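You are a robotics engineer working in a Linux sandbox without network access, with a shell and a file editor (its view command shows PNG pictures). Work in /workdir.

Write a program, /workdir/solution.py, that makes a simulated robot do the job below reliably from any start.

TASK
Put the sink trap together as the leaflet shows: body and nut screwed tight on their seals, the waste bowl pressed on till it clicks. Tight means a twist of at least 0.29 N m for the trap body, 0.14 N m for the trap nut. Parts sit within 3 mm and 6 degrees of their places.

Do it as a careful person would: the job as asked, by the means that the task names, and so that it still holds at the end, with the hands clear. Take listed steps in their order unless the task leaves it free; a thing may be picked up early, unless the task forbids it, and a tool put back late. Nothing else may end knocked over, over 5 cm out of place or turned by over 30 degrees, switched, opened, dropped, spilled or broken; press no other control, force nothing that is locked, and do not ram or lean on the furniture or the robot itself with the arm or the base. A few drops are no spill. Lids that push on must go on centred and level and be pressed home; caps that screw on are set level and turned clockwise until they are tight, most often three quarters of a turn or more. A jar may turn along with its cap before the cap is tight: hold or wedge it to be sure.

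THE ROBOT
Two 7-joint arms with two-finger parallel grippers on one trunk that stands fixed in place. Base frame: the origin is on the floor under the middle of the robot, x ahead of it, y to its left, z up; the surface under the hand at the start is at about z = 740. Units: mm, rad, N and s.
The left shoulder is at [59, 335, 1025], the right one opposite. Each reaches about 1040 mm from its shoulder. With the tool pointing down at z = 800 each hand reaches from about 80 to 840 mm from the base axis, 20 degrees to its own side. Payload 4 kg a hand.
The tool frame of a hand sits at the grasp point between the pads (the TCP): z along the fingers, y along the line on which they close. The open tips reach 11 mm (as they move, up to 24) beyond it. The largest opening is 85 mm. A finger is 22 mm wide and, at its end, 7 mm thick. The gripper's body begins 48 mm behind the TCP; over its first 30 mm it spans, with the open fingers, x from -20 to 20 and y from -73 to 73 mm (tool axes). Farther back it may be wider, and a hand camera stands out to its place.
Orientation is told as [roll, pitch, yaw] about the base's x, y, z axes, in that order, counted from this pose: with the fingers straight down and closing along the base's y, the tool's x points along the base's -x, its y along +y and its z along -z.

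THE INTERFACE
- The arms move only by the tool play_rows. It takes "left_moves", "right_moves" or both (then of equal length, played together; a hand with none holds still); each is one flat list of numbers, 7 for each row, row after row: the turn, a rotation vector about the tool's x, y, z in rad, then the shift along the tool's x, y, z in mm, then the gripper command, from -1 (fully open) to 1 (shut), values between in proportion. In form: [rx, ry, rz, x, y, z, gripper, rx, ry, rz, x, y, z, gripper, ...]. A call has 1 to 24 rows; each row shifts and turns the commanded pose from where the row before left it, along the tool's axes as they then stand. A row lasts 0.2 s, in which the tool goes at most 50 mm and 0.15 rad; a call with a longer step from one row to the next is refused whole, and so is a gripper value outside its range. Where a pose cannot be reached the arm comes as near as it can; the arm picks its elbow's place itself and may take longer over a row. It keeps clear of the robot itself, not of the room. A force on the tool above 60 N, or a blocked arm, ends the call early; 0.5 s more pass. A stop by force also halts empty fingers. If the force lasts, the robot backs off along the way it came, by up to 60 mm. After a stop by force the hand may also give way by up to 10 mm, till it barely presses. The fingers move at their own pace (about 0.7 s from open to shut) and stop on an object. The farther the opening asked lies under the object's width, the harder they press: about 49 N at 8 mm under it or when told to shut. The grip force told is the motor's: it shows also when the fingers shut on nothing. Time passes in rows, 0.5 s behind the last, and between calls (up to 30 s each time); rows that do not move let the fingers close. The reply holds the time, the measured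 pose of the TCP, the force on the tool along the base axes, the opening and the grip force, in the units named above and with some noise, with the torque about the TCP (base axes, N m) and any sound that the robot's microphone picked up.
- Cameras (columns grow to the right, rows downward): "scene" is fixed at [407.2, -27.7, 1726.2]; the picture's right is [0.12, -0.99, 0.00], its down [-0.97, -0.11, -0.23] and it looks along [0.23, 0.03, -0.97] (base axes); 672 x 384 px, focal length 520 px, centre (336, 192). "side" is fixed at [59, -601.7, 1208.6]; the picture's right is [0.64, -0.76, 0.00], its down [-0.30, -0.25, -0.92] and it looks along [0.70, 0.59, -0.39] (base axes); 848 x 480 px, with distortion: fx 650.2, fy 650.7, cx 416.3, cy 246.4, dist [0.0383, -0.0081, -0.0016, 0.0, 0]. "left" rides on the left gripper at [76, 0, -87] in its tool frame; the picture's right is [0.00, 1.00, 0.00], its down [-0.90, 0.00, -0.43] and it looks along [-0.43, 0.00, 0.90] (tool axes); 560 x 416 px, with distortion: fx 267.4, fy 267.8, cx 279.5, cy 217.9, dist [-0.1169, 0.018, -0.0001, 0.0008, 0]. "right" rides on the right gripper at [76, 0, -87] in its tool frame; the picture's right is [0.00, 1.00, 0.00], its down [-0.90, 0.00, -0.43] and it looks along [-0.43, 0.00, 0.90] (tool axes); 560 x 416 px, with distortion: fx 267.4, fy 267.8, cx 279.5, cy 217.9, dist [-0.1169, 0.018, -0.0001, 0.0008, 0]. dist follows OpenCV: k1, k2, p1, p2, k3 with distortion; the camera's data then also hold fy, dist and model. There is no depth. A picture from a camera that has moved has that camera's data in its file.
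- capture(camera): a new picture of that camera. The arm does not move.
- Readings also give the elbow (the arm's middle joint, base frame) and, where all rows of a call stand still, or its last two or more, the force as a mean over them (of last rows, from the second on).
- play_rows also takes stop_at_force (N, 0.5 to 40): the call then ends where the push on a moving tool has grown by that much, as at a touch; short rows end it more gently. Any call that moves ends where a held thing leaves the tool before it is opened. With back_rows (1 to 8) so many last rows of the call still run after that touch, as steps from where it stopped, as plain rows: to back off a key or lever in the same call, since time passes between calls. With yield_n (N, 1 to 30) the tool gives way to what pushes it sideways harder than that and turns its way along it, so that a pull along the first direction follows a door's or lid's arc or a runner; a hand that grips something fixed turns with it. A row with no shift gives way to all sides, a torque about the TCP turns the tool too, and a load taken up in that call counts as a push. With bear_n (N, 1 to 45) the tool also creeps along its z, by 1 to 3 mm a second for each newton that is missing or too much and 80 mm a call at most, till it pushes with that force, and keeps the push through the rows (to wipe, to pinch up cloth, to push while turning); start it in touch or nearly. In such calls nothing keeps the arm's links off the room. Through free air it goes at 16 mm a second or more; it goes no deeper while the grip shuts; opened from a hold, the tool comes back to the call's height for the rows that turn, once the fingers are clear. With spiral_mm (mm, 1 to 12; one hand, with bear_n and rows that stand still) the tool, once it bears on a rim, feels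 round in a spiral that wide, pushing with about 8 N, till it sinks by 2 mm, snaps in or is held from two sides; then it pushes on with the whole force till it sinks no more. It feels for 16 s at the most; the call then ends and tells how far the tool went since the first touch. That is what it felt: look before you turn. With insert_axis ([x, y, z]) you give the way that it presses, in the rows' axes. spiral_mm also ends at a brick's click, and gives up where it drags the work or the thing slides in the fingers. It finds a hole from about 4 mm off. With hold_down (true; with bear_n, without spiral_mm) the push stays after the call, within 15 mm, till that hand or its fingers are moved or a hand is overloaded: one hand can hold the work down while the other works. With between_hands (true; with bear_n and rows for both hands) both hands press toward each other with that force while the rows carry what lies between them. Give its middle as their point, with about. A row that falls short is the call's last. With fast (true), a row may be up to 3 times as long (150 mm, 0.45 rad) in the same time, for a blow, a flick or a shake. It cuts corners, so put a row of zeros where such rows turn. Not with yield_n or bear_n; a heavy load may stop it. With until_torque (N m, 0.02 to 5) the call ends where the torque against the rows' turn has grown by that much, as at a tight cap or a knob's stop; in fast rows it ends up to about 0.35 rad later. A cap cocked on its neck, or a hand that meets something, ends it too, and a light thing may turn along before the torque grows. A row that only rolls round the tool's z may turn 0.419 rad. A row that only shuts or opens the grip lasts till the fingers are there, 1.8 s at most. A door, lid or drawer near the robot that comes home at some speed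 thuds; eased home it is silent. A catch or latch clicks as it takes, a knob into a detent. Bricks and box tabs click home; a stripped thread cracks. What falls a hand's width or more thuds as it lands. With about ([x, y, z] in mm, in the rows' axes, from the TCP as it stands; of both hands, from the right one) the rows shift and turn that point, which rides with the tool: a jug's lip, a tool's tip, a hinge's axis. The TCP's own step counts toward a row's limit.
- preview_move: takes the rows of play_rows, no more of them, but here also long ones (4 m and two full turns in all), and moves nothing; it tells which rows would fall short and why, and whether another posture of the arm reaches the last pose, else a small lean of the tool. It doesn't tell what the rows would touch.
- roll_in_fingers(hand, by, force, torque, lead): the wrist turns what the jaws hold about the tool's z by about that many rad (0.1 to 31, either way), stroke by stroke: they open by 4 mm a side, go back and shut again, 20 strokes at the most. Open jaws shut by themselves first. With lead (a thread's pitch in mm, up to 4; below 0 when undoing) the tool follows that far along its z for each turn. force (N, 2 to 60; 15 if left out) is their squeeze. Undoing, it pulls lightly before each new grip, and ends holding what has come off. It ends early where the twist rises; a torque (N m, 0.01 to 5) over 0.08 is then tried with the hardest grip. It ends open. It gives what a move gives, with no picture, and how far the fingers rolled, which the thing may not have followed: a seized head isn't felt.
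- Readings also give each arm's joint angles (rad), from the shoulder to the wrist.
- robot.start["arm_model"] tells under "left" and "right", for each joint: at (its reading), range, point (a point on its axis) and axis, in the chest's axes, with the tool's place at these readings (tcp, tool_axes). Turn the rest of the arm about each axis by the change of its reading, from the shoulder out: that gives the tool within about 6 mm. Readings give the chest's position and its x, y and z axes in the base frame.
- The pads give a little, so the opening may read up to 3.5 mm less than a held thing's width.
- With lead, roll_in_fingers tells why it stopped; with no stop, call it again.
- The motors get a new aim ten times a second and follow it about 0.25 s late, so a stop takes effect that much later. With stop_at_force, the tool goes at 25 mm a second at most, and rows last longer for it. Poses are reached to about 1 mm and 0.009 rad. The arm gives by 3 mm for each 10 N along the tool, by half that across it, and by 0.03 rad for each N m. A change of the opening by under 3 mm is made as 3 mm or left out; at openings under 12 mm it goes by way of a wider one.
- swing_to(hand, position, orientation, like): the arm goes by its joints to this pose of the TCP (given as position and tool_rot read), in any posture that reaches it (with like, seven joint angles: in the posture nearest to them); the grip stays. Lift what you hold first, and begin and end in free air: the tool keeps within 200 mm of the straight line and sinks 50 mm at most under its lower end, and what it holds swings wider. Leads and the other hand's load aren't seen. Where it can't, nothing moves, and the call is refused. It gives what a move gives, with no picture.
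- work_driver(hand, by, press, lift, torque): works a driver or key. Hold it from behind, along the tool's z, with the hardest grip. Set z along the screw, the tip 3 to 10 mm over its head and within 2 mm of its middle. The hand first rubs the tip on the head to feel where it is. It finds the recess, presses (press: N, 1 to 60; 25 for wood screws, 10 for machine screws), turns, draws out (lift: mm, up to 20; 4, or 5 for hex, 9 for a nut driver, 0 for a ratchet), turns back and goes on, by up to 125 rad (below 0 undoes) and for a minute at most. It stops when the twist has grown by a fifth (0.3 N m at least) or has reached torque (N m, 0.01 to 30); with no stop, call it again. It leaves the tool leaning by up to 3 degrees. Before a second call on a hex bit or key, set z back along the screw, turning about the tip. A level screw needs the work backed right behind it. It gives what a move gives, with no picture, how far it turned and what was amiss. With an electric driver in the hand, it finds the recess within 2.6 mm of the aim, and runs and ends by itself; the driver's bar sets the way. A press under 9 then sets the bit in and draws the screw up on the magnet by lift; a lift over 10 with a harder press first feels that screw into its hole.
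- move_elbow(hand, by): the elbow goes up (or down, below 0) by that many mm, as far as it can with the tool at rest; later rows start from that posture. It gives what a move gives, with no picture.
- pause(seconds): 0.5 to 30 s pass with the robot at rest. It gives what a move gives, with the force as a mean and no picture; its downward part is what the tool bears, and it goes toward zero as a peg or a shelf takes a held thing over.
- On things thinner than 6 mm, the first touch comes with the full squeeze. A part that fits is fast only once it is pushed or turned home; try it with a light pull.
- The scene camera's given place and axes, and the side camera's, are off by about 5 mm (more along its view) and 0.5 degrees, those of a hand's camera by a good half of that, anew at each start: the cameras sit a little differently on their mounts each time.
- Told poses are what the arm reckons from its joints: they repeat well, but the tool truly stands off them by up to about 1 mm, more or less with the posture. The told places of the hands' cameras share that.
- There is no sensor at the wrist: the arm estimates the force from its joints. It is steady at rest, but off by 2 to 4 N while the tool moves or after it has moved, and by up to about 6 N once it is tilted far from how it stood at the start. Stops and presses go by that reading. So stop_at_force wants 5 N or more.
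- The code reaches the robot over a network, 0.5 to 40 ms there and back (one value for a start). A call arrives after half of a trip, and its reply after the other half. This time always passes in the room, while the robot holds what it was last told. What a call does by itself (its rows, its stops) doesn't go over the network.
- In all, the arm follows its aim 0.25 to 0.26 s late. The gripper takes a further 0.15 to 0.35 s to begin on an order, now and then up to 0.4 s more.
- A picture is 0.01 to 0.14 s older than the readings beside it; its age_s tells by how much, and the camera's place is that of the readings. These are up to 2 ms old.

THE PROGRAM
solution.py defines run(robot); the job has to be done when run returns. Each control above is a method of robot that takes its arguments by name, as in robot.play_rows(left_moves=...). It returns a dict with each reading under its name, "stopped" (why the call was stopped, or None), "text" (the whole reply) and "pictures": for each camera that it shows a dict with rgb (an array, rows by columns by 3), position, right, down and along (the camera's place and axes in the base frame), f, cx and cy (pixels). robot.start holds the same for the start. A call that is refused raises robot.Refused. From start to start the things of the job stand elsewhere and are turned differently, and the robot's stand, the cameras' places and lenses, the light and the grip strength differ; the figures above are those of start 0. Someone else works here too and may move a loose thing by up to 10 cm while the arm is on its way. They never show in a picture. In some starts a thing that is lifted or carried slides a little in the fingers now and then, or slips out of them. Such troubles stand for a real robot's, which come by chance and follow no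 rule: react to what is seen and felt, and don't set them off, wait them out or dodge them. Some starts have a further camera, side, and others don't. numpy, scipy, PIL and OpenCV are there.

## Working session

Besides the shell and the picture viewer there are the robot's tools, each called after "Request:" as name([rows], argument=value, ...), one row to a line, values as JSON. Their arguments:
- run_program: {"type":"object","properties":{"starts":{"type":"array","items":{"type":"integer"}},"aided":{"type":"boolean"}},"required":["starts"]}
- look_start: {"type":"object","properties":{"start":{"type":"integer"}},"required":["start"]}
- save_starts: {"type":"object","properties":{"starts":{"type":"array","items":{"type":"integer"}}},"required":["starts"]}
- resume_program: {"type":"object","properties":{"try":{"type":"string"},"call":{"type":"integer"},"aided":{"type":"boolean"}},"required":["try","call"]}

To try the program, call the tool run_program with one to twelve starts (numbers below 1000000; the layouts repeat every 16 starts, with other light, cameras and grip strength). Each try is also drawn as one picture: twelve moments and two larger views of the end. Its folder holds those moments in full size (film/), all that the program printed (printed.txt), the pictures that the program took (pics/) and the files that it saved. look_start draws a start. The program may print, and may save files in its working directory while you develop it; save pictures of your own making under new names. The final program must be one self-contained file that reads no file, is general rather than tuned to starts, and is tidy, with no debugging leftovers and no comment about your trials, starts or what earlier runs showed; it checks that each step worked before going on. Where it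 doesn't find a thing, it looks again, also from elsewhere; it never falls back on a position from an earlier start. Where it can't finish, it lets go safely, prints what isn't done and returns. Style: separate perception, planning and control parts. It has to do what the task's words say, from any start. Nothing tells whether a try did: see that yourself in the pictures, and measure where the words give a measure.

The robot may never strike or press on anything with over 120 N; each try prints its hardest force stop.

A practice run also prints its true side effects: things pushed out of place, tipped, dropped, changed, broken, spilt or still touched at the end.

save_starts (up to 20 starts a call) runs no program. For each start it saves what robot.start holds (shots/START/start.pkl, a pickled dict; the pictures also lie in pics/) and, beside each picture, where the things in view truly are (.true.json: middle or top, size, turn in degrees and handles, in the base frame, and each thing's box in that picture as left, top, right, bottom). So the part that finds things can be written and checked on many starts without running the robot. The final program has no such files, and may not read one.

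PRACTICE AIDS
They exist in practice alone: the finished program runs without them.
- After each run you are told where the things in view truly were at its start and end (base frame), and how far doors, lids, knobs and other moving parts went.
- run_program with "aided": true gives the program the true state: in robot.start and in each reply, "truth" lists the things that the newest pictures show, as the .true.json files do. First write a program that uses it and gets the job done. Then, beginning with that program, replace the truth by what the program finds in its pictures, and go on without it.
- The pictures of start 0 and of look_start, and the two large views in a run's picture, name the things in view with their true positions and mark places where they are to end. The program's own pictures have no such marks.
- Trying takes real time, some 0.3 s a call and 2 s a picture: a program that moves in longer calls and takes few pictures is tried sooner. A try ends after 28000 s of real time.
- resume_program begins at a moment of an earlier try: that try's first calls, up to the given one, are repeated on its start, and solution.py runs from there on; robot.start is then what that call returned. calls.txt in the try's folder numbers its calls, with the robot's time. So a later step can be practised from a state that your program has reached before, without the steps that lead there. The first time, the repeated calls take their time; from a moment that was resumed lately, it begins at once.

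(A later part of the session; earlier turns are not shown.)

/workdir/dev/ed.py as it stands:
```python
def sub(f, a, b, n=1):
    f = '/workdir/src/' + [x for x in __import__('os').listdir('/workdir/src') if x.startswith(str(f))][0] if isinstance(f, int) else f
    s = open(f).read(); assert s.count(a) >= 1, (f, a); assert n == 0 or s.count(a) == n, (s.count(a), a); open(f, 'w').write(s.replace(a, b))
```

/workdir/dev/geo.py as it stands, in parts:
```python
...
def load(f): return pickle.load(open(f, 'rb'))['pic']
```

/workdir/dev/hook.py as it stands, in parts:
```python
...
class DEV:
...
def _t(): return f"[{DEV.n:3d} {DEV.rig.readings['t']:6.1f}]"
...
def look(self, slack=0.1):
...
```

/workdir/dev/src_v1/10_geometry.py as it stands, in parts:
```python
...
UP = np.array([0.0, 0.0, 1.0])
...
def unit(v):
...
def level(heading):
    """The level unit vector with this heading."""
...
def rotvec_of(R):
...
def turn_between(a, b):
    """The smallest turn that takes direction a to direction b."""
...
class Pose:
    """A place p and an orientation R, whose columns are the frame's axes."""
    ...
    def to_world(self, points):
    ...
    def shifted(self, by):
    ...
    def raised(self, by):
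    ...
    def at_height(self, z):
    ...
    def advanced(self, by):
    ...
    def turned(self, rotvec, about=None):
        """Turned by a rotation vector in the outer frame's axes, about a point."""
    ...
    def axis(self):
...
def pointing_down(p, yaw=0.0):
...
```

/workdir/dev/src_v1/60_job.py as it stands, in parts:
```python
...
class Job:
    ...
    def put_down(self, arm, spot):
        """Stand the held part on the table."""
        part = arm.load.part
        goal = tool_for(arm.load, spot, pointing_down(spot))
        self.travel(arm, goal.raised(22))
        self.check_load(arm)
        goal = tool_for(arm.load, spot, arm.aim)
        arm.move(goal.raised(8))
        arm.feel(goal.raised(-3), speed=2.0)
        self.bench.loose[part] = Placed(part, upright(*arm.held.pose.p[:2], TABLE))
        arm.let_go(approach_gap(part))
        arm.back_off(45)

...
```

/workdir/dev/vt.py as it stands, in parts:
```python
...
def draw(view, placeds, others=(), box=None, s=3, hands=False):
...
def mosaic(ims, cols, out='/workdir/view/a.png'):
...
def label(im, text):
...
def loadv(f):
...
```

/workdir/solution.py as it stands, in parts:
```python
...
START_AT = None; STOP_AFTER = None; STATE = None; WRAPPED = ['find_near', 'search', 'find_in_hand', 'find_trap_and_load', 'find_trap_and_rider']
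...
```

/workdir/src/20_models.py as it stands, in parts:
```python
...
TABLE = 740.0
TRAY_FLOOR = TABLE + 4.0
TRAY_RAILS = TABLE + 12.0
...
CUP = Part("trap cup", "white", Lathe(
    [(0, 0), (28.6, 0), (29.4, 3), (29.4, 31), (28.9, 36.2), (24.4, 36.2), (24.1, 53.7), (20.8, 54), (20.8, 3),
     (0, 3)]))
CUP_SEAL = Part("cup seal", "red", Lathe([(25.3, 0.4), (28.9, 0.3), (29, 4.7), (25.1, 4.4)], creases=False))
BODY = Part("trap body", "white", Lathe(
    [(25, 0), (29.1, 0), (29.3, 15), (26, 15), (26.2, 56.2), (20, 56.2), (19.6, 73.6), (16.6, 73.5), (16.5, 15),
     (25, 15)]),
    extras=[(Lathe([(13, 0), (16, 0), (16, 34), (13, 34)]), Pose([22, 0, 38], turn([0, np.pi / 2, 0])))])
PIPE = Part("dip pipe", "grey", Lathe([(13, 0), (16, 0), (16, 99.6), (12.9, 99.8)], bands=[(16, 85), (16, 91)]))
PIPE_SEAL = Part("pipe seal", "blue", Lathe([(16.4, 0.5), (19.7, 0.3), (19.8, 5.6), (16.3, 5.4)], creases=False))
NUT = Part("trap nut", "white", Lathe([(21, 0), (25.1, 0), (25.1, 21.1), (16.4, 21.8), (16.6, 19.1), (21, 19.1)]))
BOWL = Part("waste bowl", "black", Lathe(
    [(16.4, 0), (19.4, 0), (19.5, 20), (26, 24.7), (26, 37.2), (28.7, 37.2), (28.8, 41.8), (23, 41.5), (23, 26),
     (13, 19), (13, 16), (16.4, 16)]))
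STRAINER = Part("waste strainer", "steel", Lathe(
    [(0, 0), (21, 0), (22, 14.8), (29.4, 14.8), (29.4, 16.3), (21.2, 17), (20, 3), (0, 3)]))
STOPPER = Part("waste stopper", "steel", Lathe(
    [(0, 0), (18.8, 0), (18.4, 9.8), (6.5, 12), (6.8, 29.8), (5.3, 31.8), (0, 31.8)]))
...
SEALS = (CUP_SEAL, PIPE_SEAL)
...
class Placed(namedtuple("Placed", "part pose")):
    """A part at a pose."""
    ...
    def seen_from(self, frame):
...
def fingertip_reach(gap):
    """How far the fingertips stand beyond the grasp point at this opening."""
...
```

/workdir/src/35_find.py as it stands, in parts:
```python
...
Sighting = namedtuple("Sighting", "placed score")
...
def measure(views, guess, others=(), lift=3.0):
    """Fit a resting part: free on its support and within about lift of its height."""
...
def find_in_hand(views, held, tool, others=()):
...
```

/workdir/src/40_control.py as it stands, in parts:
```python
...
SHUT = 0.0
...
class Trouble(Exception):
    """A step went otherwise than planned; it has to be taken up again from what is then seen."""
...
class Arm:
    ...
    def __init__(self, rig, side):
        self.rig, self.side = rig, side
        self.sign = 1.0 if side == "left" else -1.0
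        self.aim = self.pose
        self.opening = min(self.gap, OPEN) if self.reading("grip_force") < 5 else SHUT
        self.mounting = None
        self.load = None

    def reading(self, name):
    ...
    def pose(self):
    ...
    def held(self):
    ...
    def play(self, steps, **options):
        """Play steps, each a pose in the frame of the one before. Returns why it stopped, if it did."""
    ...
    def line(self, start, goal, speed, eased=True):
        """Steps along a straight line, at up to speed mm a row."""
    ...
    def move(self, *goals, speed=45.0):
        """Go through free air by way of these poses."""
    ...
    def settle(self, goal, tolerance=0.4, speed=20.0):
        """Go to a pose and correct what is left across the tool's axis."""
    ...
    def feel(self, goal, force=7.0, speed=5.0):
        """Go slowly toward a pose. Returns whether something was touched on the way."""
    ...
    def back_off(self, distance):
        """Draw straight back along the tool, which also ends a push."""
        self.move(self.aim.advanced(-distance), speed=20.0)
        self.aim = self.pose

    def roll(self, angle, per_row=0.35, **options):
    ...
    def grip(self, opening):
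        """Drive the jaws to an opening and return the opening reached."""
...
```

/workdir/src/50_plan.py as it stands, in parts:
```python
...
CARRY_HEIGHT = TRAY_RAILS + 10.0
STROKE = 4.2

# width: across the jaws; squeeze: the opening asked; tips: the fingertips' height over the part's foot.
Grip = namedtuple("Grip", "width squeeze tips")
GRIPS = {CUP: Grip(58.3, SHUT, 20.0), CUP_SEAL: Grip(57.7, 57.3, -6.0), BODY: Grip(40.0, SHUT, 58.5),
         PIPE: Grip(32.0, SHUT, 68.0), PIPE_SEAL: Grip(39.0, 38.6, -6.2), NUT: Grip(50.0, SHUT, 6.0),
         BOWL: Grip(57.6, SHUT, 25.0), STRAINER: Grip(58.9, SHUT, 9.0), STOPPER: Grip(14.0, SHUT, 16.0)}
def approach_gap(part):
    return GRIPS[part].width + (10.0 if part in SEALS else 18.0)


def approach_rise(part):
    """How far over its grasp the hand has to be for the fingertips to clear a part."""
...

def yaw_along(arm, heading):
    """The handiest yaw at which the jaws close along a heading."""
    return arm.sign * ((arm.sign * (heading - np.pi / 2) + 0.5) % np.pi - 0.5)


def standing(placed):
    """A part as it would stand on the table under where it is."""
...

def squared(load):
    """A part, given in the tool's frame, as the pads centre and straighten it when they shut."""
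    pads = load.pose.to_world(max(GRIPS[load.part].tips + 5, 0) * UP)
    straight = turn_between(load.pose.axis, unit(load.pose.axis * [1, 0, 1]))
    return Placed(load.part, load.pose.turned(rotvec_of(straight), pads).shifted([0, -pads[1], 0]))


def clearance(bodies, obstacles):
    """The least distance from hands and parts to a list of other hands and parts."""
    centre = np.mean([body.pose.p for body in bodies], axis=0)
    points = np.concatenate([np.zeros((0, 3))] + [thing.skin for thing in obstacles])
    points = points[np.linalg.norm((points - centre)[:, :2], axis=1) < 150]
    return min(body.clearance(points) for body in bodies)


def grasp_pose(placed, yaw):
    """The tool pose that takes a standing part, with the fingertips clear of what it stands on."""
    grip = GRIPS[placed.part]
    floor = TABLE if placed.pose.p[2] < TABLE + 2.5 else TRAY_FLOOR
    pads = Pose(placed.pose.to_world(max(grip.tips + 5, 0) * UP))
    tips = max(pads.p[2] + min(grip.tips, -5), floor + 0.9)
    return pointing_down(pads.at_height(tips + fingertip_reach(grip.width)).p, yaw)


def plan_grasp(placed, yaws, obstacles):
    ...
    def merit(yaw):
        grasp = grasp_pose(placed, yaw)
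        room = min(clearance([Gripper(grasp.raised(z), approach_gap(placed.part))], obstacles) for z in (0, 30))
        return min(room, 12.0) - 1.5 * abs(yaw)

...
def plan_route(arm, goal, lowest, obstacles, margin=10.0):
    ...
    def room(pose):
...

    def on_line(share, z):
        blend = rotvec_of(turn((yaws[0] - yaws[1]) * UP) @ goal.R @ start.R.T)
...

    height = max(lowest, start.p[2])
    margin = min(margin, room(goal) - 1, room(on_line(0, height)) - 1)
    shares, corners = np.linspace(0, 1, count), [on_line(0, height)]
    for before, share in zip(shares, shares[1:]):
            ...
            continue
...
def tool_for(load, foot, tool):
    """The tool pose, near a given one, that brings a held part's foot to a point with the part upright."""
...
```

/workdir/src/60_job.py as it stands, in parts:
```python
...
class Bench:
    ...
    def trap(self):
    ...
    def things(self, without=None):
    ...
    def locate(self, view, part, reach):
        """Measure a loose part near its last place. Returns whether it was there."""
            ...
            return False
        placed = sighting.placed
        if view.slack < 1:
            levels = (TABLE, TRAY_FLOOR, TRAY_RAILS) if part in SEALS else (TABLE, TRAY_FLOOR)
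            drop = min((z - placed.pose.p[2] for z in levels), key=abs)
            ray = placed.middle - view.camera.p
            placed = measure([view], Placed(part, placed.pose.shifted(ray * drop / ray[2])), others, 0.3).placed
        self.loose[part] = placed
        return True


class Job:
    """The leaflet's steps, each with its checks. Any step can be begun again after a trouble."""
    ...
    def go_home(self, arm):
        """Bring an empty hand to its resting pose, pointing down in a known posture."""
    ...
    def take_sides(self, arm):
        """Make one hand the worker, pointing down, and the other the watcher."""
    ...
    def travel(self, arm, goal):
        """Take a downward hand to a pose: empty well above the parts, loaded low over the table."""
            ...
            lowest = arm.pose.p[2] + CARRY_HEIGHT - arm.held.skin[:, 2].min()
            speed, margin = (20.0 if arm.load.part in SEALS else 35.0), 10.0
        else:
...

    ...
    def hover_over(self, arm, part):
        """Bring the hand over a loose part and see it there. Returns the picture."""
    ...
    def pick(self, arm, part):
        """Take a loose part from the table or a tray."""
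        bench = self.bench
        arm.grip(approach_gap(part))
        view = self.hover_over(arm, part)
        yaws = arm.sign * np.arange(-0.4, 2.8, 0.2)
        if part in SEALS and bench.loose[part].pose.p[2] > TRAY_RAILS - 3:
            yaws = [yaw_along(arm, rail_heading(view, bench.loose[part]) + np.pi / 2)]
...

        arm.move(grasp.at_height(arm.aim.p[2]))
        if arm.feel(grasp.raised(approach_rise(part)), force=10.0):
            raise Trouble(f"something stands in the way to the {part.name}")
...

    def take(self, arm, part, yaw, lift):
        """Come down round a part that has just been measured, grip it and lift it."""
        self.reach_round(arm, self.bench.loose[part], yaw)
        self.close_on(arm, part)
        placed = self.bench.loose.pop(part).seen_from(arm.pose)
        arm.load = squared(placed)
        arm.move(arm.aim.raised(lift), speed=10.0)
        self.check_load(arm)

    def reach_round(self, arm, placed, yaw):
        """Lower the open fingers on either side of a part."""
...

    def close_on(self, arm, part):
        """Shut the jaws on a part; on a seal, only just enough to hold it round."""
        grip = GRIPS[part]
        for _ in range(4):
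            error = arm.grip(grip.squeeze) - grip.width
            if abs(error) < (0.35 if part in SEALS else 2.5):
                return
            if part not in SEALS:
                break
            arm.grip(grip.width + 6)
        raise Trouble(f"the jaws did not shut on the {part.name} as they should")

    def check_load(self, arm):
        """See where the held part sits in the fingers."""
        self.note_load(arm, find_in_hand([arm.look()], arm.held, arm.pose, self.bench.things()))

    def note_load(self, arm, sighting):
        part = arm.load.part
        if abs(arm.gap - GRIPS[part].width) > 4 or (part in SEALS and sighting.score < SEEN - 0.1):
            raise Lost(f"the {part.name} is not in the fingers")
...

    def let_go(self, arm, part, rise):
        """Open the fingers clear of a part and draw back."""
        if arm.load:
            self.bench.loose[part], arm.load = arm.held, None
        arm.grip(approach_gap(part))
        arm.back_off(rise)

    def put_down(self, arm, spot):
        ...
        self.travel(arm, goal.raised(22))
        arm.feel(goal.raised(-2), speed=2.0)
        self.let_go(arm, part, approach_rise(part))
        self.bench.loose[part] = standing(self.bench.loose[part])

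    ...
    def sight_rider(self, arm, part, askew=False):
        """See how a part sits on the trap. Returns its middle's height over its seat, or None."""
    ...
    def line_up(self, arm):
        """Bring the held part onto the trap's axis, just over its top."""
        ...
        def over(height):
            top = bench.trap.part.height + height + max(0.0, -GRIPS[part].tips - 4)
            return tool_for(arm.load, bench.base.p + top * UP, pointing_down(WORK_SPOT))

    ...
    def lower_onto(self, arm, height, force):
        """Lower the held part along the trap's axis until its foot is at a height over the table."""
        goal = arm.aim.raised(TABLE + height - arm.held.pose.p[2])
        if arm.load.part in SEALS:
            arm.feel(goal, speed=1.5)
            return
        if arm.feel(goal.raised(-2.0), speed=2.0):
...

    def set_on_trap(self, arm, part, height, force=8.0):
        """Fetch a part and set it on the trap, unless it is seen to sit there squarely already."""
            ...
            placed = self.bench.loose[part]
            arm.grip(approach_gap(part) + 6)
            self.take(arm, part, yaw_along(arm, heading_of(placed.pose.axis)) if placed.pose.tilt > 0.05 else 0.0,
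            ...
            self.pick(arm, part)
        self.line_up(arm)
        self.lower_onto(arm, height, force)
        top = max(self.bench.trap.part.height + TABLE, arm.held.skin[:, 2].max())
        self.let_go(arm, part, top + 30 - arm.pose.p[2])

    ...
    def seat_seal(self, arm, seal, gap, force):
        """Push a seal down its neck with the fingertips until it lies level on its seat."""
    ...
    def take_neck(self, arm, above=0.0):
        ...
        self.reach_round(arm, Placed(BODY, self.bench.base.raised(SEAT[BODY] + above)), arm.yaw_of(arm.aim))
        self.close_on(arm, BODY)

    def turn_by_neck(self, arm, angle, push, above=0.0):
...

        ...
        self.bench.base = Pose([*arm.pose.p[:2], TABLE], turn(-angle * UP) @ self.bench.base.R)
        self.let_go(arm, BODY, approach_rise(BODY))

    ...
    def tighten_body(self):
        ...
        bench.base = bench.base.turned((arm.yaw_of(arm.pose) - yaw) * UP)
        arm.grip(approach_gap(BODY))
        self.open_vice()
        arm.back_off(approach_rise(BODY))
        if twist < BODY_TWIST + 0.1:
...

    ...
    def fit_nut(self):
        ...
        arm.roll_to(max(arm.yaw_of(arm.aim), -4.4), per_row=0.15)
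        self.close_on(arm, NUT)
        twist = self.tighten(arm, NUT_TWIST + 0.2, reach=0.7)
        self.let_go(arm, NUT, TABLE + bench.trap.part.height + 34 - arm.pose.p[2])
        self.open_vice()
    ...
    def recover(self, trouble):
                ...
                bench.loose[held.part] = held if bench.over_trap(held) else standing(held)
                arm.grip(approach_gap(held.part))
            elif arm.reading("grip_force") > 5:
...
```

```bash
cd /workdir; cat > /tmp/a.py <<'E'
exec(open('/workdir/dev/vt.py').read())
ims=[]
for n in ('444r','445l','449r','452r','460r','463r','464l'):
    v=loadv(f'runs/035_start0/v{n}.pkl')
    print(n, {k.split()[-1]:(v.truth[k]['centre'],v.truth[k]['tilt']) for k in ('trap cup','waste strainer','waste stopper','waste bowl')})
    if n!='452r': ims.append(label(draw(v,[],box=(0,0,560,416),s=0.9),n))
mosaic(ims,3)
E
python3 /tmp/a.py; sed -n 445,465p runs/035_start0/calls.txt | cut -c1-200; grep -n "^\[4\(47\|48\|61\|62\)" runs/035_start0/moves.txt | cut -c1-300
```

```text
444r {'cup': ([419.0, 0.0, 767.0], 0), 'strainer': ([419.0, 1.0, 932.0], 0), 'stopper': ([597.0, -332.0, 760.0], 0), 'bowl': ([419.0, 1.0, 916.0], 0)}
445l {'cup': ([419.0, 0.0, 767.0], 0), 'strainer': ([419.0, 1.0, 932.0], 0), 'stopper': ([597.0, -332.0, 760.0], 0), 'bowl': ([419.0, 1.0, 916.0], 0)}
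449r {'cup': ([473.0, -38.0, 769.0], 91), 'strainer': ([641.0, -367.0, 757.0], 171), 'stopper': ([599.0, -343.0, 760.0], 0), 'bowl': ([538.0, -172.0, 768.0], 89)}
452r {'cup': ([473.0, -38.0, 769.0], 91), 'strainer': ([641.0, -367.0, 757.0], 171), 'stopper': ([599.0, -343.0, 760.0], 0), 'bowl': ([538.0, -172.0, 768.0], 89)}
460r {'cup': ([473.0, -38.0, 769.0], 91), 'strainer': ([641.0, -367.0, 757.0], 171), 'stopper': ([599.0, -342.0, 778.0], 0), 'bowl': ([538.0, -172.0, 768.0], 89)}
463r {'cup': ([462.0, 99.0, 769.0], 91), 'strainer': ([641.0, -367.0, 757.0], 171), 'stopper': ([418.0, 2.0, 970.0], 1), 'bowl': ([481.0, -49.0, 768.0], 89)}
464l {'cup': ([462.0, 99.0, 769.0], 91), 'strainer': ([641.0, -367.0, 757.0], 171), 'stopper': ([418.0, 1.0, 970.0], 1), 'bowl': ([481.0, -49.0, 768.0], 89)}
445 733.1 s capture
446 735.0 s pause
447 736.4 s play_rows
448 741.3 s play_rows
449 741.3 s capture
450 742.3 s play_rows
451 746.3 s play_rows
452 746.3 s capture
453 747.1 s play_rows
454 748.7 s play_rows
455 749.4 s play_rows
456 750.3 s play_rows
457 751.0 s play_rows
458 752.4 s play_rows
459 754.0 s play_rows
460 754.1 s capture
461 757.9 s play_rows
462 761.2 s play_rows
463 761.2 s capture
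464 761.3 s capture
465 763.5 s play_rows
337:[447  736.4] play r n1  [417.7, 0.5, 964.1] [-0.002, -0.01, -0.003] F[-0.7, 0.6, 0.1] T-0.21 g32.0   j[0.309, 0.595, -0.735, 1.471, 0.421, 1.23, 2.042]
338:[448  741.3] play r n18  [594.9, -332.1, 888.9] [0.002, 0.007, -0.002] F[-0.9, -0.3, -0.1] T-0.08 g32.0   j[-0.374, 0.785, -0.684, 1.391, 0.508, 1.152, 2.766]
348:[461  757.9] play r n15  [466.5, -91.3, 809.1] [0.002, -0.002, 0.0] F[-0.8, 0.4, -0.9] T-0.21 g14.0   j[0.162, 0.763, -0.581, 1.728, 0.546, 0.815, 2.142]
349:[462  761.2] play r n14  [418.4, 1.8, 994.6] [-0.005, -0.005, 0.0] F[-1.3, 0.4, -0.9] T-0.07 g14.0   j[0.321, 0.569, -0.726, 1.398, 0.386, 1.316, 2.077]
```

View /workdir/view/a.png

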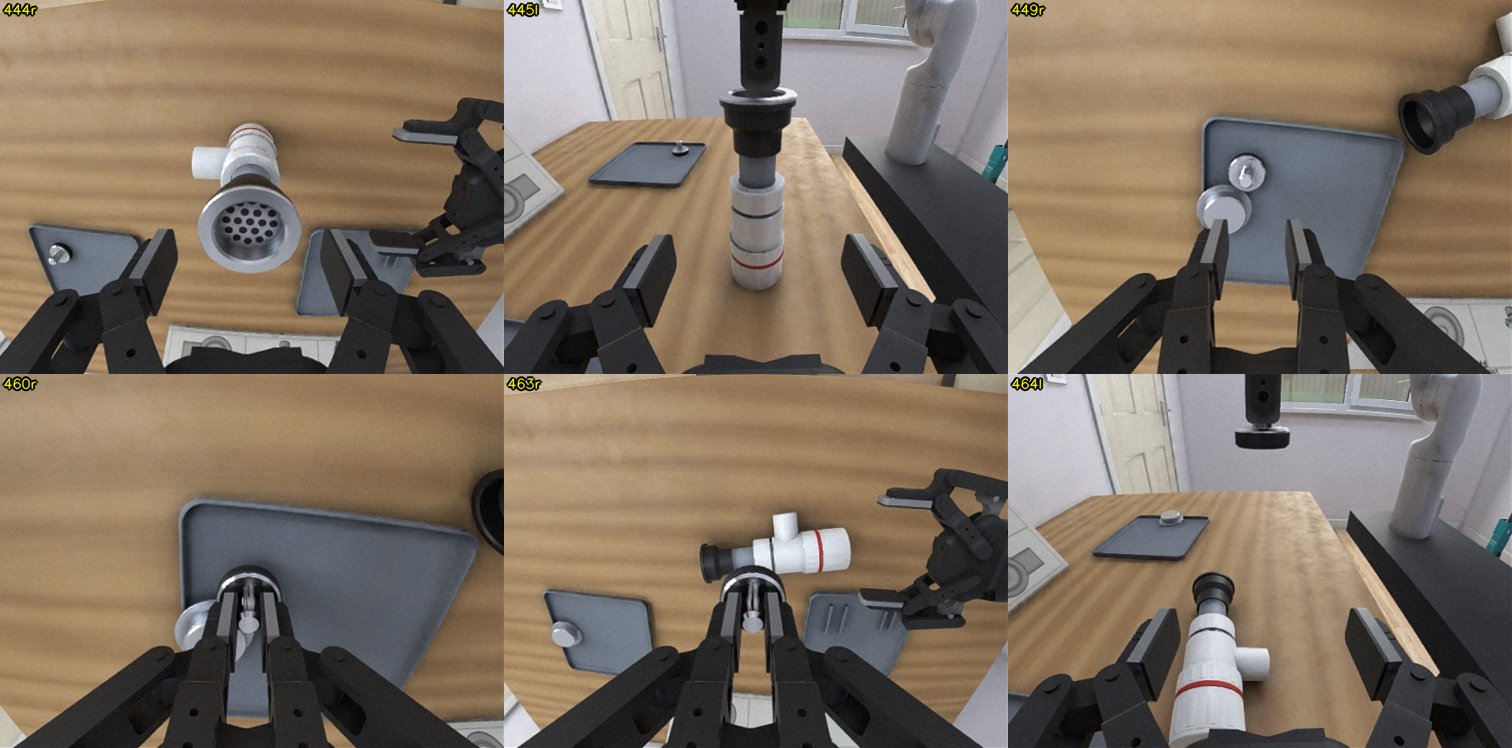

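```bash
cd /workdir; cat > /tmp/e.py <<'E'
exec(open('/workdir/dev/ed.py').read())
sub(40, '''        self.move(self.aim.advanced(-distance), speed=20.0)
        self.aim = self.pose
''', '''        goal = self.aim.advanced(-distance)
        for _ in range(3):
            self.play(self.line(self.aim, goal, speed=20.0))
            self.aim = self.pose
            if np.linalg.norm(goal.p - self.aim.p) < 2.5:
                return
        raise Trouble(f"the {self.side} hand does not come free")
''')
sub(50, '''    height = max(lowest, start.p[2])
    margin = min(margin, room(goal) - 1, room(on_line(0, height)) - 1)
''', '''    height, margin = max(lowest, start.p[2]), min(margin, room(goal) - 1)
    height += next((rise for rise in range(0, 90, 5) if room(on_line(0, height + rise)) >= margin), 0)
    margin = min(margin, room(on_line(0, height)))
''')
sub(60, '''        arm.grip(approach_gap(part))
        view = self.hover_over(arm, part)
''', '''        view = self.hover_over(arm, part)
        arm.grip(approach_gap(part))
''')
sub(50, '''    return GRIPS[part].width + (10.0 if part in SEALS else 18.0)
''', '''    return GRIPS[part].width + (10.0 if part in SEALS else 26.0 if part is CUP else 18.0)
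''')
sub(60, '''        placed = sighting.placed
        if view.slack < 1:
            levels = (TABLE, TRAY_FLOOR, TRAY_RAILS) if part in SEALS else (TABLE, TRAY_FLOOR)
            drop = min((z - placed.pose.p[2] for z in levels), key=abs)
            ray = placed.middle - view.camera.p
            placed = measure([view], Placed(part, placed.pose.shifted(ray * drop / ray[2])), others, 0.3).placed
        self.loose[part] = placed
''', '''        placed = sighting.placed
        levels = (TABLE, TRAY_FLOOR, TRAY_RAILS) if part in SEALS else (TABLE, TRAY_FLOOR)
        if view.slack < 1:
            drop = min((z - placed.pose.p[2] for z in levels), key=abs)
            ray = placed.middle - view.camera.p
            placed = measure([view], Placed(part, placed.pose.shifted(ray * drop / ray[2])), others, 0.3).placed
        else:
            placed = Placed(part, placed.pose.at_height(TABLE))
        self.loose[part] = placed
''')
sub(60, '''        self.note_load(arm, find_in_hand([arm.look()], arm.held, arm.pose, self.bench.things()))
''', '''        if arm.mounting is None:
            self.note_load(arm, Sighting(arm.held, 1.0))
        else:
            self.note_load(arm, find_in_hand([arm.look()], arm.held, arm.pose, self.bench.things()))
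''')
sub(60, "self.let_go(arm, part, top + 30 - arm.pose.p[2])", "self.let_go(arm, part, top + 34 - arm.pose.p[2])")
sub(60, "arm.feel(goal.raised(-2), speed=2.0)\n        self.let_go", "arm.feel(goal.raised(-3), speed=2.0)\n        self.let_go")
E
python3 /tmp/e.py
cat > dev/x_ring.py <<'E'

def _truth(part):
    t = DEV.truth[part.name]; return t['centre'], t['tilt']
def ring_test(self):
    arm, bench = self.left, self.bench
    self.go_home(self.right); self.go_home(arm)
    for part, spot in ((PIPE_SEAL, np.array([385., 200, 740])), (CUP_SEAL, np.array([385., 120, 740]))):
        self.pick(arm, part)
        goal = tool_for(arm.load, spot + [0, 0, 7], pointing_down(spot)); self.travel(arm, goal.raised(22)); arm.feel(goal, speed=2.0)
        self.let_go(arm, part, 30); bench.loose[part] = standing(bench.loose[part])
        W = GRIPS[part].width; mid = part.radius - 1.8
        for mode in ('o0.4t', 'o1t', 'o2t', 'o4t', 'o2', 'wt', 'w', 'wt'):
            try:
                self.hover_over(arm, part); arm.move(arm.aim.at_height(800)); bench.locate(arm.look(), part, 8)
                c = bench.loose[part].pose.p.copy(); touch = mode.endswith('t')
                if mode[0] == 'o':
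                    g0, g1 = W + 8, W - float(mode[1:].rstrip('t'))
                else:
                    g0, g1 = 14, 0; c += [0, mid, 0]
                arm.grip(g0)
                z = TABLE + 0.9 + fingertip_reach(max(g1, 3))
                arm.settle(pointing_down([c[0], c[1], z + 10]), 0.5)
                if touch:
                    arm.feel(arm.aim.at_height(z - 6), force=6, speed=1.0); zt = arm.pose.p[2]
                    z = zt + fingertip_reach(max(g1, 3)) - fingertip_reach(g0) + 0.3
                    print('  touch', zt, 'tips', zt - fingertip_reach(g0), arm.reading('wrist_force'))
                arm.move(arm.aim.at_height(z))
                g = arm.grip(g1); z1 = arm.pose.p[2]; F = arm.reading('wrist_force'); log = []
                for dz in (10, 30):
                    arm.move(arm.aim.raised(dz), speed=5); v = arm.look(); log.append((_truth(part), arm.gap))
                arm.move(arm.aim.shifted([60, 0, 0]), speed=20); arm.move(arm.aim.shifted([-60, 0, 0]), speed=20); v = arm.look(); log.append((_truth(part), arm.gap))
                print(_t(), 'RES', part.name, mode, 'z', z1, 'gap', g, F, arm.reading('grip_force'), log, flush=True)
                arm.move(arm.aim.raised(-38), speed=10); arm.grip(g0); arm.move(arm.aim.raised(40))
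            except Trouble as t:
                print('trouble', t); arm.aim = arm.pose; arm.grip(30); arm.move(arm.aim.raised(40))
    raise SystemExit
Job.fit_cup_seal = ring_test; ring_test.__name__ = 'fit_cup_seal'
E
python3 dev/build.py dev runs/035_start0/state_fit_cup_seal_64.pkl dev/x_ring.py
```

```text
(no output)
```

Request:
resume_program(try="035_start0", call=64, aided=true)

```text
start 0: the program ran to its end; ended at 527 s after 364 calls; force stops 0; side effects: none; picture: runs/036_start0/film.png
truly, at the start (base frame, mm): trap cup middle [624.0, -96.0, 767.0], turned -7.0 degrees; cup seal middle [598.0, 141.0, 754.0], turned -92.0 degrees; dip pipe middle [697.0, 123.0, 794.0], turned -92.0 degrees; pipe seal middle [602.0, 237.0, 755.0], turned -92.0 degrees; waste strainer middle [702.0, -248.0, 752.0], turned -96.0 degrees; waste stopper middle [597.0, -332.0, 760.0], turned -96.0 degrees; trap body middle [693.0, 217.0, 781.0], turned -92.0 degrees; trap nut middle [607.0, -236.0, 755.0], turned -96.0 degrees; waste bowl middle [693.0, -339.0, 765.0], turned -96.0 degrees; parts tray middle [648.0, 187.0, 746.0], turned -92.0 degrees; parts tray middle [650.0, -289.0, 746.0], turned -96.0 degrees
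truly, at the end (base frame, mm): trap cup middle [421.0, 0.0, 767.0], turned -7.0 degrees; cup seal middle [428.0, 127.0, 743.0], turned -96.0 degrees; dip pipe middle [697.0, 123.0, 794.0], turned -92.0 degrees; pipe seal middle [382.0, 206.0, 743.0], turned -90.0 degrees; waste strainer middle [702.0, -248.0, 752.0], turned -96.0 degrees; waste stopper middle [597.0, -332.0, 760.0], turned -96.0 degrees; trap body middle [693.0, 217.0, 781.0], turned -92.0 degrees; trap nut middle [607.0, -236.0, 755.0], turned -96.0 degrees; waste bowl middle [693.0, -339.0, 765.0], turned -96.0 degrees; parts tray middle [648.0, 187.0, 746.0], turned -92.0 degrees; parts tray middle [650.0, -289.0, 746.0], turned -96.0 degrees; rinsing trough middle [342.0, 285.0, 525.0], turned -90.0 degrees; parts tray middle [460.0, 285.0, 506.0], turned -90.0 degrees
40.6] tilt0.0 err[-1.1 -0.5 -0.1] tt0
[331  414.9]   find_near 331l 0.0s: seal 0.65 [430.3 124.7 739.8] tilt0.0 err[-0.7 -0.3 -0.8] tt0
  touch 757.2 tips 739.6210765239117 [ 0.1 -0.3  2.5]
[344  431.6] RES cup seal o4t z 760.9 gap 53.6 [ 0.2 -1.6 -1.6] 0.1 [(([430.0, 125.0, 743.0], 0), 53.6), (([430.0, 125.0, 743.0], 0), 53.6), (([430.0, 125.0, 743.0], 0), 53.6)]
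[349  438.0]   find_near 349l 0.0s: seal 0.85 [429.9 124.2 740.5] tilt0.0 err[-0.1 -0.8 -0.1] tt0
[351  439.7]   find_near 351l 0.0s: seal 0.65 [430.2 124.7 739.8] tilt0.0 err[ 0.2 -0.3 -0.9] tt0
[366  454.5] RES cup seal o2 z 760.7 gap 56.2 [0.1 0.1 1.2] 0.1 [(([430.0, 125.0, 743.0], 0), 55.4), (([430.0, 125.0, 743.0], 0), 55.4), (([430.0, 125.0, 743.0], 0), 55.4)]
[371  460.0]   find_near 371l 0.0s: seal 0.85 [429.3 123.8 740.4] tilt0.0 err[-0.7 -1.2 -0.3] tt0
[373  461.7]   find_near 373l 0.0s: seal 0.67 [429.3 124.3 740.8] tilt0.0 err[-0.7 -0.7  0.1] tt0
  touch 764.1 tips 739.6195685472004 [-0.1  1.   1.4]
[388  480.2] RES cup seal wt z 764.1 gap 5.8 [0.  0.9 0.8] 46.9 [(([430.0, 125.0, 753.0], 0), 5.8), (([429.0, 125.0, 783.0], 0), 5.8), (([429.0, 125.0, 783.0], 0), 5.8)]
[393  486.2]   find_near 393l 0.0s: seal 0.83 [429.4 124.3 740.5] tilt0.0 err[-0.6 -0.7 -0.1] tt0
[395  487.8]   find_near 395l 0.0s: seal 0.66 [429.  125.  740.3] tilt0.0 err[-1.   0.  -0.4] tt0
[406  500.1] RES cup seal w z 766.0 gap 5.8 [-0.8 -0.9  0.4] 47.0 [(([429.0, 126.0, 752.0], 0), 5.8), (([429.0, 126.0, 782.0], 0), 5.8), (([428.0, 127.0, 782.0], 0), 5.8)]
[411  506.2]   find_near 411l 0.0s: seal 0.85 [428.1 125.4 740.7] tilt0.0 err[-0.9 -0.6  0. ] tt0
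[413  507.9]   find_near 413l 0.0s: seal 0.68 [428.3 125.7 740.1] tilt0.0 err[-0.7 -0.3 -0.5] tt0
  touch 764.2 tips 739.7195685472004 [-0.5 -0.3  1.8]
[425  523.2] RES cup seal wt z 764.1 gap 5.8 [-0.1 -0.4  1.1] 46.7 [(([429.0, 127.0, 753.0], 0), 5.8), (([428.0, 127.0, 783.0], 0), 5.8), (([428.0, 127.0, 783.0], 0), 5.8)]
real 479 cpu 5 pics 87
  T trap cup [421.0, 0.0, 767.0] [740.0, 794.0] tilt 0;  T cup seal [428.0, 127.0, 743.0] [740.0, 745.0] tilt 0;  T trap body [693.0, 217.0, 781.0] [744.0, 818.0] tilt 0;  T dip pipe [697.0, 123.0, 794.0] [744.0, 844.0] tilt 0;  T pipe seal [382.0, 206.0, 743.0] [740.0, 746.0] tilt 0;  T trap nut [607.0, -236.0, 755.0] [744.0, 766.0] tilt 0;  T waste bowl [693.0, -339.0, 765.0] [744.0, 786.0] tilt 0;  T waste strainer [702.0, -248.0, 752.0] [744.0, 761.0] tilt 0;  T waste stopper [597.0, -332.0, 760.0] [744.0, 776.0] tilt 0;
```

```bash
cd /workdir; grep -E "RES|touch|trouble" runs/036_start0/printed.txt | sed 's/\.0,/,/g; s/\.0\]/]/g' | cut -c1-220
```

```text
  touch 761.5 tips 739.8900192272512 [-0.2 -0.9  1.1]
[101  142.2] RES pipe seal o0.4t z 762.7 gap 38.9 [ 0.2 -0.8 -0.1] 0.0 [(([382, 200, 743], 0), 38.5), (([382, 200, 743], 0), 38.5), (([382, 200, 743], 0), 38.5)]
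  touch 761.5 tips 739.8900192272512 [ 0.2 -2.1  1.1]
[121  165.8] RES pipe seal o1t z 763.1 gap 37.4 [ 0.1 -1.2 -0.4] 0.0 [(([381, 200, 743], 0), 37.4), (([381, 200, 743], 0), 37.4), (([381, 200, 743], 0), 37.4)]
  touch 761.4 tips 739.7900192272512 [-0.2 -1.6  1.1]
[145  192.4] RES pipe seal o2t z 762.9 gap 36.7 [-0.8 -0.9  0.2] 0.1 [(([382, 200, 743], 0), 36.7), (([382, 200, 743], 0), 36.7), (([382, 200, 743], 0), 36.7)]
  touch 761.6 tips 739.9900192272512 [ 0.1 -0.2  0.9]
[164  215.3] RES pipe seal o4t z 763.5 gap 35.3 [-0.3 -0.2 -1.5] 0.1 [(([382, 199, 743], 0), 34.9), (([382, 199, 743], 0), 34.9), (([382, 199, 743], 0), 34.9)]
[184  236.2] RES pipe seal o2 z 763.5 gap 36.7 [ 0.6 -0.4  0.7] 0.1 [(([381, 200, 743], 0), 36.7), (([381, 200, 743], 0), 36.7), (([381, 200, 743], 0), 36.7)]
  touch 764.4 tips 739.9195685472004 [ 0.9 -0.2 -0.2]
[206  262.2] RES pipe seal wt z 764.4 gap 7.2 [ 0.7  0.2 -0.9] 49.2 [(([381, 201, 753], 1), 7.2), (([381, 201, 783], 1), 7.2), (([381, 202, 783], 1), 7.2)]
[227  285.2] RES pipe seal w z 765.2 gap 7.2 [-0.3 -0.3  0.4] 49.2 [(([381, 204, 754], 1), 7.2), (([380, 204, 783], 1), 7.2), (([381, 203, 783], 1), 7.2)]
  touch 764.3 tips 739.8195685472003 [-1.3 -0.9  0.3]
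[247  309.3] RES pipe seal wt z 764.3 gap 7.2 [-1.5 -1.  -0.8] 48.8 [(([382, 206, 754], 1), 7.2), (([381, 206, 783], 1), 7.2), (([381, 206, 784], 1), 7.2)]
  touch 757.7 tips 740.1210765239117 [-0.1 -0.9  1.1]
[286  362] RES cup seal o0.4t z 759.7 gap 57.2 [-0.1 -1.4 -0.7] 0.0 [(([431, 125, 743], 0), 57.2), (([431, 125, 743], 0), 57.2), (([431, 125, 743], 0), 57.2)]
  touch 757.2 tips 739.6210765239117 [-0.9 -0.5  2.7]
[305  384.8] RES cup seal o1t z 759.6 gap 57.6 [ 0.  -0.8  0.4] 0.1 [(([431, 125, 743], 0), 57.2), (([431, 125, 743], 0), 57.2), (([431, 125, 743], 0), 57.2)]
  touch 757.7 tips 740.1210765239117 [ 0.2 -1.   0.8]
[324  407.3] RES cup seal o2t z 759.8 gap 56.2 [0.5 0.  0.2] 0.0 [(([431, 125, 743], 0), 55.4), (([431, 125, 743], 0), 55.4), (([431, 125, 743], 0), 55.4)]
  touch 757.2 tips 739.6210765239117 [ 0.1 -0.3  2.5]
[344  431.6] RES cup seal o4t z 760.9 gap 53.6 [ 0.2 -1.6 -1.6] 0.1 [(([430, 125, 743], 0), 53.6), (([430, 125, 743], 0), 53.6), (([430, 125, 743], 0), 53.6)]
[366  454.5] RES cup seal o2 z 760.7 gap 56.2 [0.1 0.1 1.2] 0.1 [(([430, 125, 743], 0), 55.4), (([430, 125, 743], 0), 55.4), (([430, 125, 743], 0), 55.4)]
  touch 764.1 tips 739.6195685472004 [-0.1  1.   1.4]
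[388  480.2] RES cup seal wt z 764.1 gap 5.8 [0.  0.9 0.8] 46.9 [(([430, 125, 753], 0), 5.8), (([429, 125, 783], 0), 5.8), (([429, 125, 783], 0), 5.8)]
[406  500.1] RES cup seal w z 766.0 gap 5.8 [-0.8 -0.9  0.4] 47.0 [(([429, 126, 752], 0), 5.8), (([429, 126, 782], 0), 5.8), (([428, 127, 782], 0), 5.8)]
  touch 764.2 tips 739.7195685472004 [-0.5 -0.3  1.8]
[425  523.2] RES cup seal wt z 764.1 gap 5.8 [-0.1 -0.4  1.1] 46.7 [(([429, 127, 753], 0), 5.8), (([428, 127, 783], 0), 5.8), (([428, 127, 783], 0), 5.8)]
```

```bash
cd /workdir; cat > /tmp/e.py <<'E'
exec(open('/workdir/dev/ed.py').read())
s=open('/workdir/src/50_plan.py').read()
a=s.index('# width: across'); b=s.index('def yaw_along')
s=s[:a]+'''

class Grip(namedtuple("Grip", "part width squeeze opening tips offset", defaults=[0.0])):
    """A way to take a standing part from above.

    The jaws come down at the opening, are told to shut to the squeeze and stop at the width. The
    fingertips then stand at the height tips over the part's foot, and the grasp point is offset
    from the part's axis.
    """

    @property
    def rise(self):
        """How far over its grasp the hand has to be for the fingertips to clear the part."""
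        return max(self.part.height - self.tips + 9, 24)

    @property
    def is_light(self):
        return self.squeeze != SHUT


GRIPS = {grip.part: grip for grip in (
    Grip(CUP, 58.3, SHUT, 84, 20.0), Grip(CUP_SEAL, 57.7, 57.3, 68, -6.0), Grip(BODY, 40.0, SHUT, 58, 58.5),
    Grip(PIPE, 32.0, SHUT, 50, 68.0), Grip(PIPE_SEAL, 39.0, 38.6, 49, -6.2), Grip(NUT, 50.0, SHUT, 68, 6.0),
    Grip(BOWL, 57.6, SHUT, 76, 25.0), Grip(STRAINER, 58.9, SHUT, 77, 9.0), Grip(STOPPER, 14.0, SHUT, 32, 16.0))}
WALL_GRIPS = {grip.part: grip for grip in (
    Grip(CUP_SEAL, 5.8, SHUT, 18, 1.2, offset=26.0), Grip(PIPE_SEAL, 7.2, SHUT, 18, 1.2, offset=16.1))}


def grip_for(placed):
    """A seal is taken across where the fingertips can reach under it, and otherwise by its wall."""
    if placed.part in SEALS and placed.pose.p[2] < TRAY_RAILS - 2:
        return WALL_GRIPS[placed.part]
    return GRIPS[placed.part]


'''+s[b:]
a=s.index('def squared'); b=s.index('def clearance')
s=s[:a]+'''def squared(load, grip):
    """A part, given in the tool's frame, as the pads centre and straighten it when they shut."""
    pads = load.pose.to_world(max(grip.tips + 5, 0) * UP)
    straight = turn_between(load.pose.axis, unit(load.pose.axis * [1, 0, 1]))
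    return Placed(load.part, load.pose.turned(rotvec_of(straight), pads).shifted([0, -grip.offset - pads[1], 0]))


'''+s[b:]
s=s.replace("    grip = GRIPS[placed.part]\n    floor","    grip = grip_for(placed)\n    floor")
s=s.replace("    pads = Pose(placed.pose.to_world(max(grip.tips + 5, 0) * UP))\n","    pads = Pose(placed.pose.to_world(max(grip.tips + 5, 0) * UP) + grip.offset * level(yaw + np.pi / 2))\n")
s=s.replace("approach_gap(placed.part)","grip_for(placed).opening")
open('/workdir/src/50_plan.py','w').write(s)
sub(40,"        self.load = None\n","        self.load = self.grasp = None\n")
sub(60,"20.0 if arm.load.part in SEALS else 35.0","20.0 if arm.grasp.is_light else 35.0")
sub(60,'''        arm.grip(approach_gap(part))
        yaws = arm.sign * np.arange(-0.4, 2.8, 0.2)
        if part in SEALS and bench.loose[part].pose.p[2] > TRAY_RAILS - 3:
''','''        grip, yaws = grip_for(bench.loose[part]), arm.sign * np.arange(-0.4, 2.8, 0.2)
        arm.grip(grip.opening)
        if grip.is_light:
''')
sub(60,"grasp.raised(approach_rise(part)), force=10.0","grasp.raised(grip.rise), force=10.0")
sub(60,'''        self.reach_round(arm, self.bench.loose[part], yaw)
        self.close_on(arm, part)
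        placed = self.bench.loose.pop(part).seen_from(arm.pose)
        arm.load = squared(placed)
''','''        self.reach_round(arm, self.bench.loose[part], yaw)
        self.close_on(arm)
        arm.load = squared(self.bench.loose.pop(part).seen_from(arm.pose), arm.grasp)
''')
sub(60,'''        grasp = grasp_pose(placed, yaw)
        arm.settle(grasp.raised(approach_rise(placed.part)), tolerance=0.8)
''','''        grasp, arm.grasp = grasp_pose(placed, yaw), grip_for(placed)
        if arm.gap < arm.grasp.opening - 2.5:
            arm.grip(arm.grasp.opening)
        arm.settle(grasp.raised(arm.grasp.rise), tolerance=0.8)
''')
sub(60,'''    def close_on(self, arm, part):
        """Shut the jaws on a part; on a seal, only just enough to hold it round."""
        grip = GRIPS[part]
        for _ in range(4):
            error = arm.grip(grip.squeeze) - grip.width
            if abs(error) < (0.35 if part in SEALS else 2.5):
                return
            if part not in SEALS:
                break
            arm.grip(grip.width + 6)
        raise Trouble(f"the jaws did not shut on the {part.name} as they should")
''','''    def close_on(self, arm):
        """Shut the jaws on the part between them; across a seal, only just enough to hold it round."""
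        grip = arm.grasp
        for _ in range(4):
            error = arm.grip(grip.squeeze) - grip.width
            if abs(error) < (0.35 if grip.is_light else 2.5):
                return
            if not grip.is_light:
                break
            arm.grip(grip.width + 6)
        raise Trouble(f"the jaws did not shut on the {grip.part.name} as they should")
''')
sub(60,"abs(arm.gap - GRIPS[part].width) > 4 or (part in SEALS and","abs(arm.gap - arm.grasp.width) > 4 or (arm.grasp.is_light and")
sub(60,'''    def let_go(self, arm, part, rise):
        """Open the fingers clear of a part and draw back."""
        if arm.load:
            self.bench.loose[part], arm.load = arm.held, None
        arm.grip(approach_gap(part))
        arm.back_off(rise)
''','''    def let_go(self, arm, rise=0.0):
        """Open the fingers and draw back until they are clear of the part, and by at least rise."""
        if arm.load:
            self.bench.loose[arm.load.part], arm.load = arm.held, None
        arm.grip(arm.grasp.opening)
        arm.back_off(max(rise, arm.grasp.rise))
''')
sub(60,"self.let_go(arm, part, approach_rise(part))","self.let_go(arm)")
sub(60,"max(0.0, -GRIPS[part].tips - 4)","max(0.0, -arm.grasp.tips - 4)")
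sub(60,'''        if arm.load.part in SEALS:
            arm.feel(goal, speed=1.5)
''','''        if arm.load.part in SEALS:
            arm.feel(goal, force=5.0, speed=1.5)
''')
sub(60,"arm.grip(approach_gap(part) + 6)","arm.grip(GRIPS[part].opening + 6)")
sub(60,'''        self.line_up(arm)
        self.lower_onto(arm, height, force)
''','''        self.line_up(arm)
        self.lower_onto(arm, self.bench.trap.part.height - 2 if arm.grasp.offset else height, force)
''')
sub(60,"self.let_go(arm, part, top + 34 - arm.pose.p[2])","self.let_go(arm, top + 36 - arm.pose.p[2])")
sub(60,"self.close_on(arm, BODY)","self.close_on(arm)")
sub(60,"self.let_go(arm, BODY, approach_rise(BODY))","self.let_go(arm)")
sub(60,"arm.grip(approach_gap(BODY))","arm.grip(arm.grasp.opening)")
sub(60,"arm.back_off(approach_rise(BODY))","arm.back_off(arm.grasp.rise)")
sub(60,"self.close_on(arm, NUT)","self.close_on(arm)")
sub(60,"self.let_go(arm, NUT, TABLE","self.let_go(arm, TABLE")
sub(60,"arm.grip(approach_gap(held.part))","arm.grip(arm.grasp.opening)")
sub(50,"STROKE = 4.2\n\n\n\n","STROKE = 4.2\n\n\n")
E
python3 /tmp/e.py; grep -n "approach_" src/*; 
cat > dev/x_ring.py <<'E'

def _truth(part):
    t = DEV.truth[part.name]; return t['centre'], t['tilt']
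def ring_test(self):
    arm, bench = self.left, self.bench
    part = PIPE_SEAL if PIPE in bench.fitted else CUP_SEAL
    self.take_sides(arm)
    self.pick(arm, part)
    for k in range(4):
        spot = np.array([385., 160, 740])
        goal = tool_for(arm.load, spot + [0, 0, 7], pointing_down(spot)); self.travel(arm, goal.raised(22)); arm.feel(goal, speed=2.0)
        self.let_go(arm, 30); bench.loose[part] = standing(bench.loose[part])
        self.set_on_trap(arm, part, 0)
        above = self.sight_rider(arm, part, askew=True)
        print('RES', above, _truth(part), _truth(CUP), bench.loose[part].middle - bench.base.p)
        if k == 3 or (part is CUP_SEAL and above < 8): break
        arm.grip(GRIPS[part].opening + 6)
        self.take(arm, part, 0.0, 30)
    self.seat_seal(arm, part, *((34.3, 24.0) if part is PIPE_SEAL else (51.0, 12.0)))
    raise SystemExit
setattr(Job, START_AT, ring_test); ring_test.__name__ = START_AT
E
python3 dev/build.py dev runs/035_start0/state_fit_pipe_seal_264.pkl dev/x_ring.py
```

```text
(no output)
```

Request:
resume_program(try="035_start0", call=264, aided=true)

```text
start 0: the program ran to its end; ended at 634 s after 171 calls; force stops 0; side effects: none; picture: runs/037_start0/film.png
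truly, at the start (base frame, mm): trap cup middle [624.0, -96.0, 767.0], turned -7.0 degrees; cup seal middle [598.0, 141.0, 754.0], turned -92.0 degrees; dip pipe middle [697.0, 123.0, 794.0], turned -92.0 degrees; pipe seal middle [602.0, 237.0, 755.0], turned -92.0 degrees; waste strainer middle [702.0, -248.0, 752.0], turned -96.0 degrees; waste stopper middle [597.0, -332.0, 760.0], turned -96.0 degrees; trap body middle [693.0, 217.0, 781.0], turned -92.0 degrees; trap nut middle [607.0, -236.0, 755.0], turned -96.0 degrees; waste bowl middle [693.0, -339.0, 765.0], turned -96.0 degrees; parts tray middle [648.0, 187.0, 746.0], turned -92.0 degrees; parts tray middle [650.0, -289.0, 746.0], turned -96.0 degrees
truly, at the end (base frame, mm): 
h 369l,371l,373l,375l 1.0s: 
[375  548.9] TROUBLE the pipe seal was not found
fit pipe seal: the pipe seal was not found
[377  552.0] ===== fit_pipe_seal
[379  554.0]   search 379l 0.4s: 
[381  556.1]   search 379l,381l 0.7s: 
[383  559.4]   search 379l,381l,383l 0.8s: 
[385  563.0]   search 379l,381l,383l,385l 1.0s: 
[385  563.0] TROUBLE the pipe seal was not found
fit pipe seal: the pipe seal was not found
[387  566.2] ===== fit_pipe_seal
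[389  568.1]   search 389l 0.4s: 
[391  570.3]   search 389l,391l 0.7s: 
[393  573.7]   search 389l,391l,393l 0.8s: 
[395  577.3]   search 389l,391l,393l,395l 1.0s: 
[395  577.3] TROUBLE the pipe seal was not found
fit pipe seal: the pipe seal was not found
[397  580.5] ===== fit_pipe_seal
[399  582.4]   search 399l 0.3s: 
[401  584.5]   search 399l,401l 0.7s: 
[403  587.8]   search 399l,401l,403l 0.8s: 
[405  591.4]   search 399l,401l,403l,405l 1.1s: 
[405  591.4] TROUBLE the pipe seal was not found
fit pipe seal: the pipe seal was not found
[407  594.7] ===== fit_pipe_seal
[409  596.6]   search 409l 0.3s: 
[411  598.7]   search 409l,411l 0.7s: 
[413  602.2]   search 409l,411l,413l 0.8s: 
[415  605.8]   search 409l,411l,413l,415l 1.0s: 
[415  605.8] TROUBLE the pipe seal was not found
fit pipe seal: the pipe seal was not found
[417  609.0] ===== fit_pipe_seal
[419  610.9]   search 419l 0.4s: 
[421  613.1]   search 419l,421l 0.7s: 
[423  616.4]   search 419l,421l,423l 0.8s: 
[425  620.0]   search 419l,421l,423l,425l 1.0s: 
[425  620.0] TROUBLE the pipe seal was not found
fit pipe seal: the pipe seal was not found
[427  623.1] ===== fit_pipe_seal
[429  625.0]   search 429l 0.3s: 
[431  627.2]   search 429l,431l 0.7s: 
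[433  630.4]   search 429l,431l,433l 0.8s: 
[435  634.0]   search 429l,431l,433l,435l 1.0s: 
[435  634.0] TROUBLE the pipe seal was not found
fit pipe seal: the pipe seal was not found
Not done: fit pipe seal, fit nut, fit bowl, fit strainer, fit stopper, stand clear
real 285 cpu 27 pics 54
  T trap cup [420.0, 0.0, 767.0] [740.0, 794.0] tilt 0;  T cup seal [419.0, 0.0, 779.0] [776.0, 781.0] tilt 0;  T trap body [420.0, -13.0, 818.0] [781.0, 855.0] tilt 0;  T dip pipe [420.0, -1.0, 891.0] [841.0, 941.0] tilt 0;  T pipe seal [420.0, -1.0, 943.0] [940.0, 946.0] tilt 0;  T trap nut [607.0, -236.0, 755.0] [744.0, 766.0] tilt 0;  T waste bowl [693.0, -339.0, 765.0] [744.0, 786.0] tilt 0;  T waste strainer [702.0, -248.0, 752.0] [744.0, 761.0] tilt 0;  T waste stopper [597.0, -332.0, 760.0] [744.0, 776.0] tilt 0;
```

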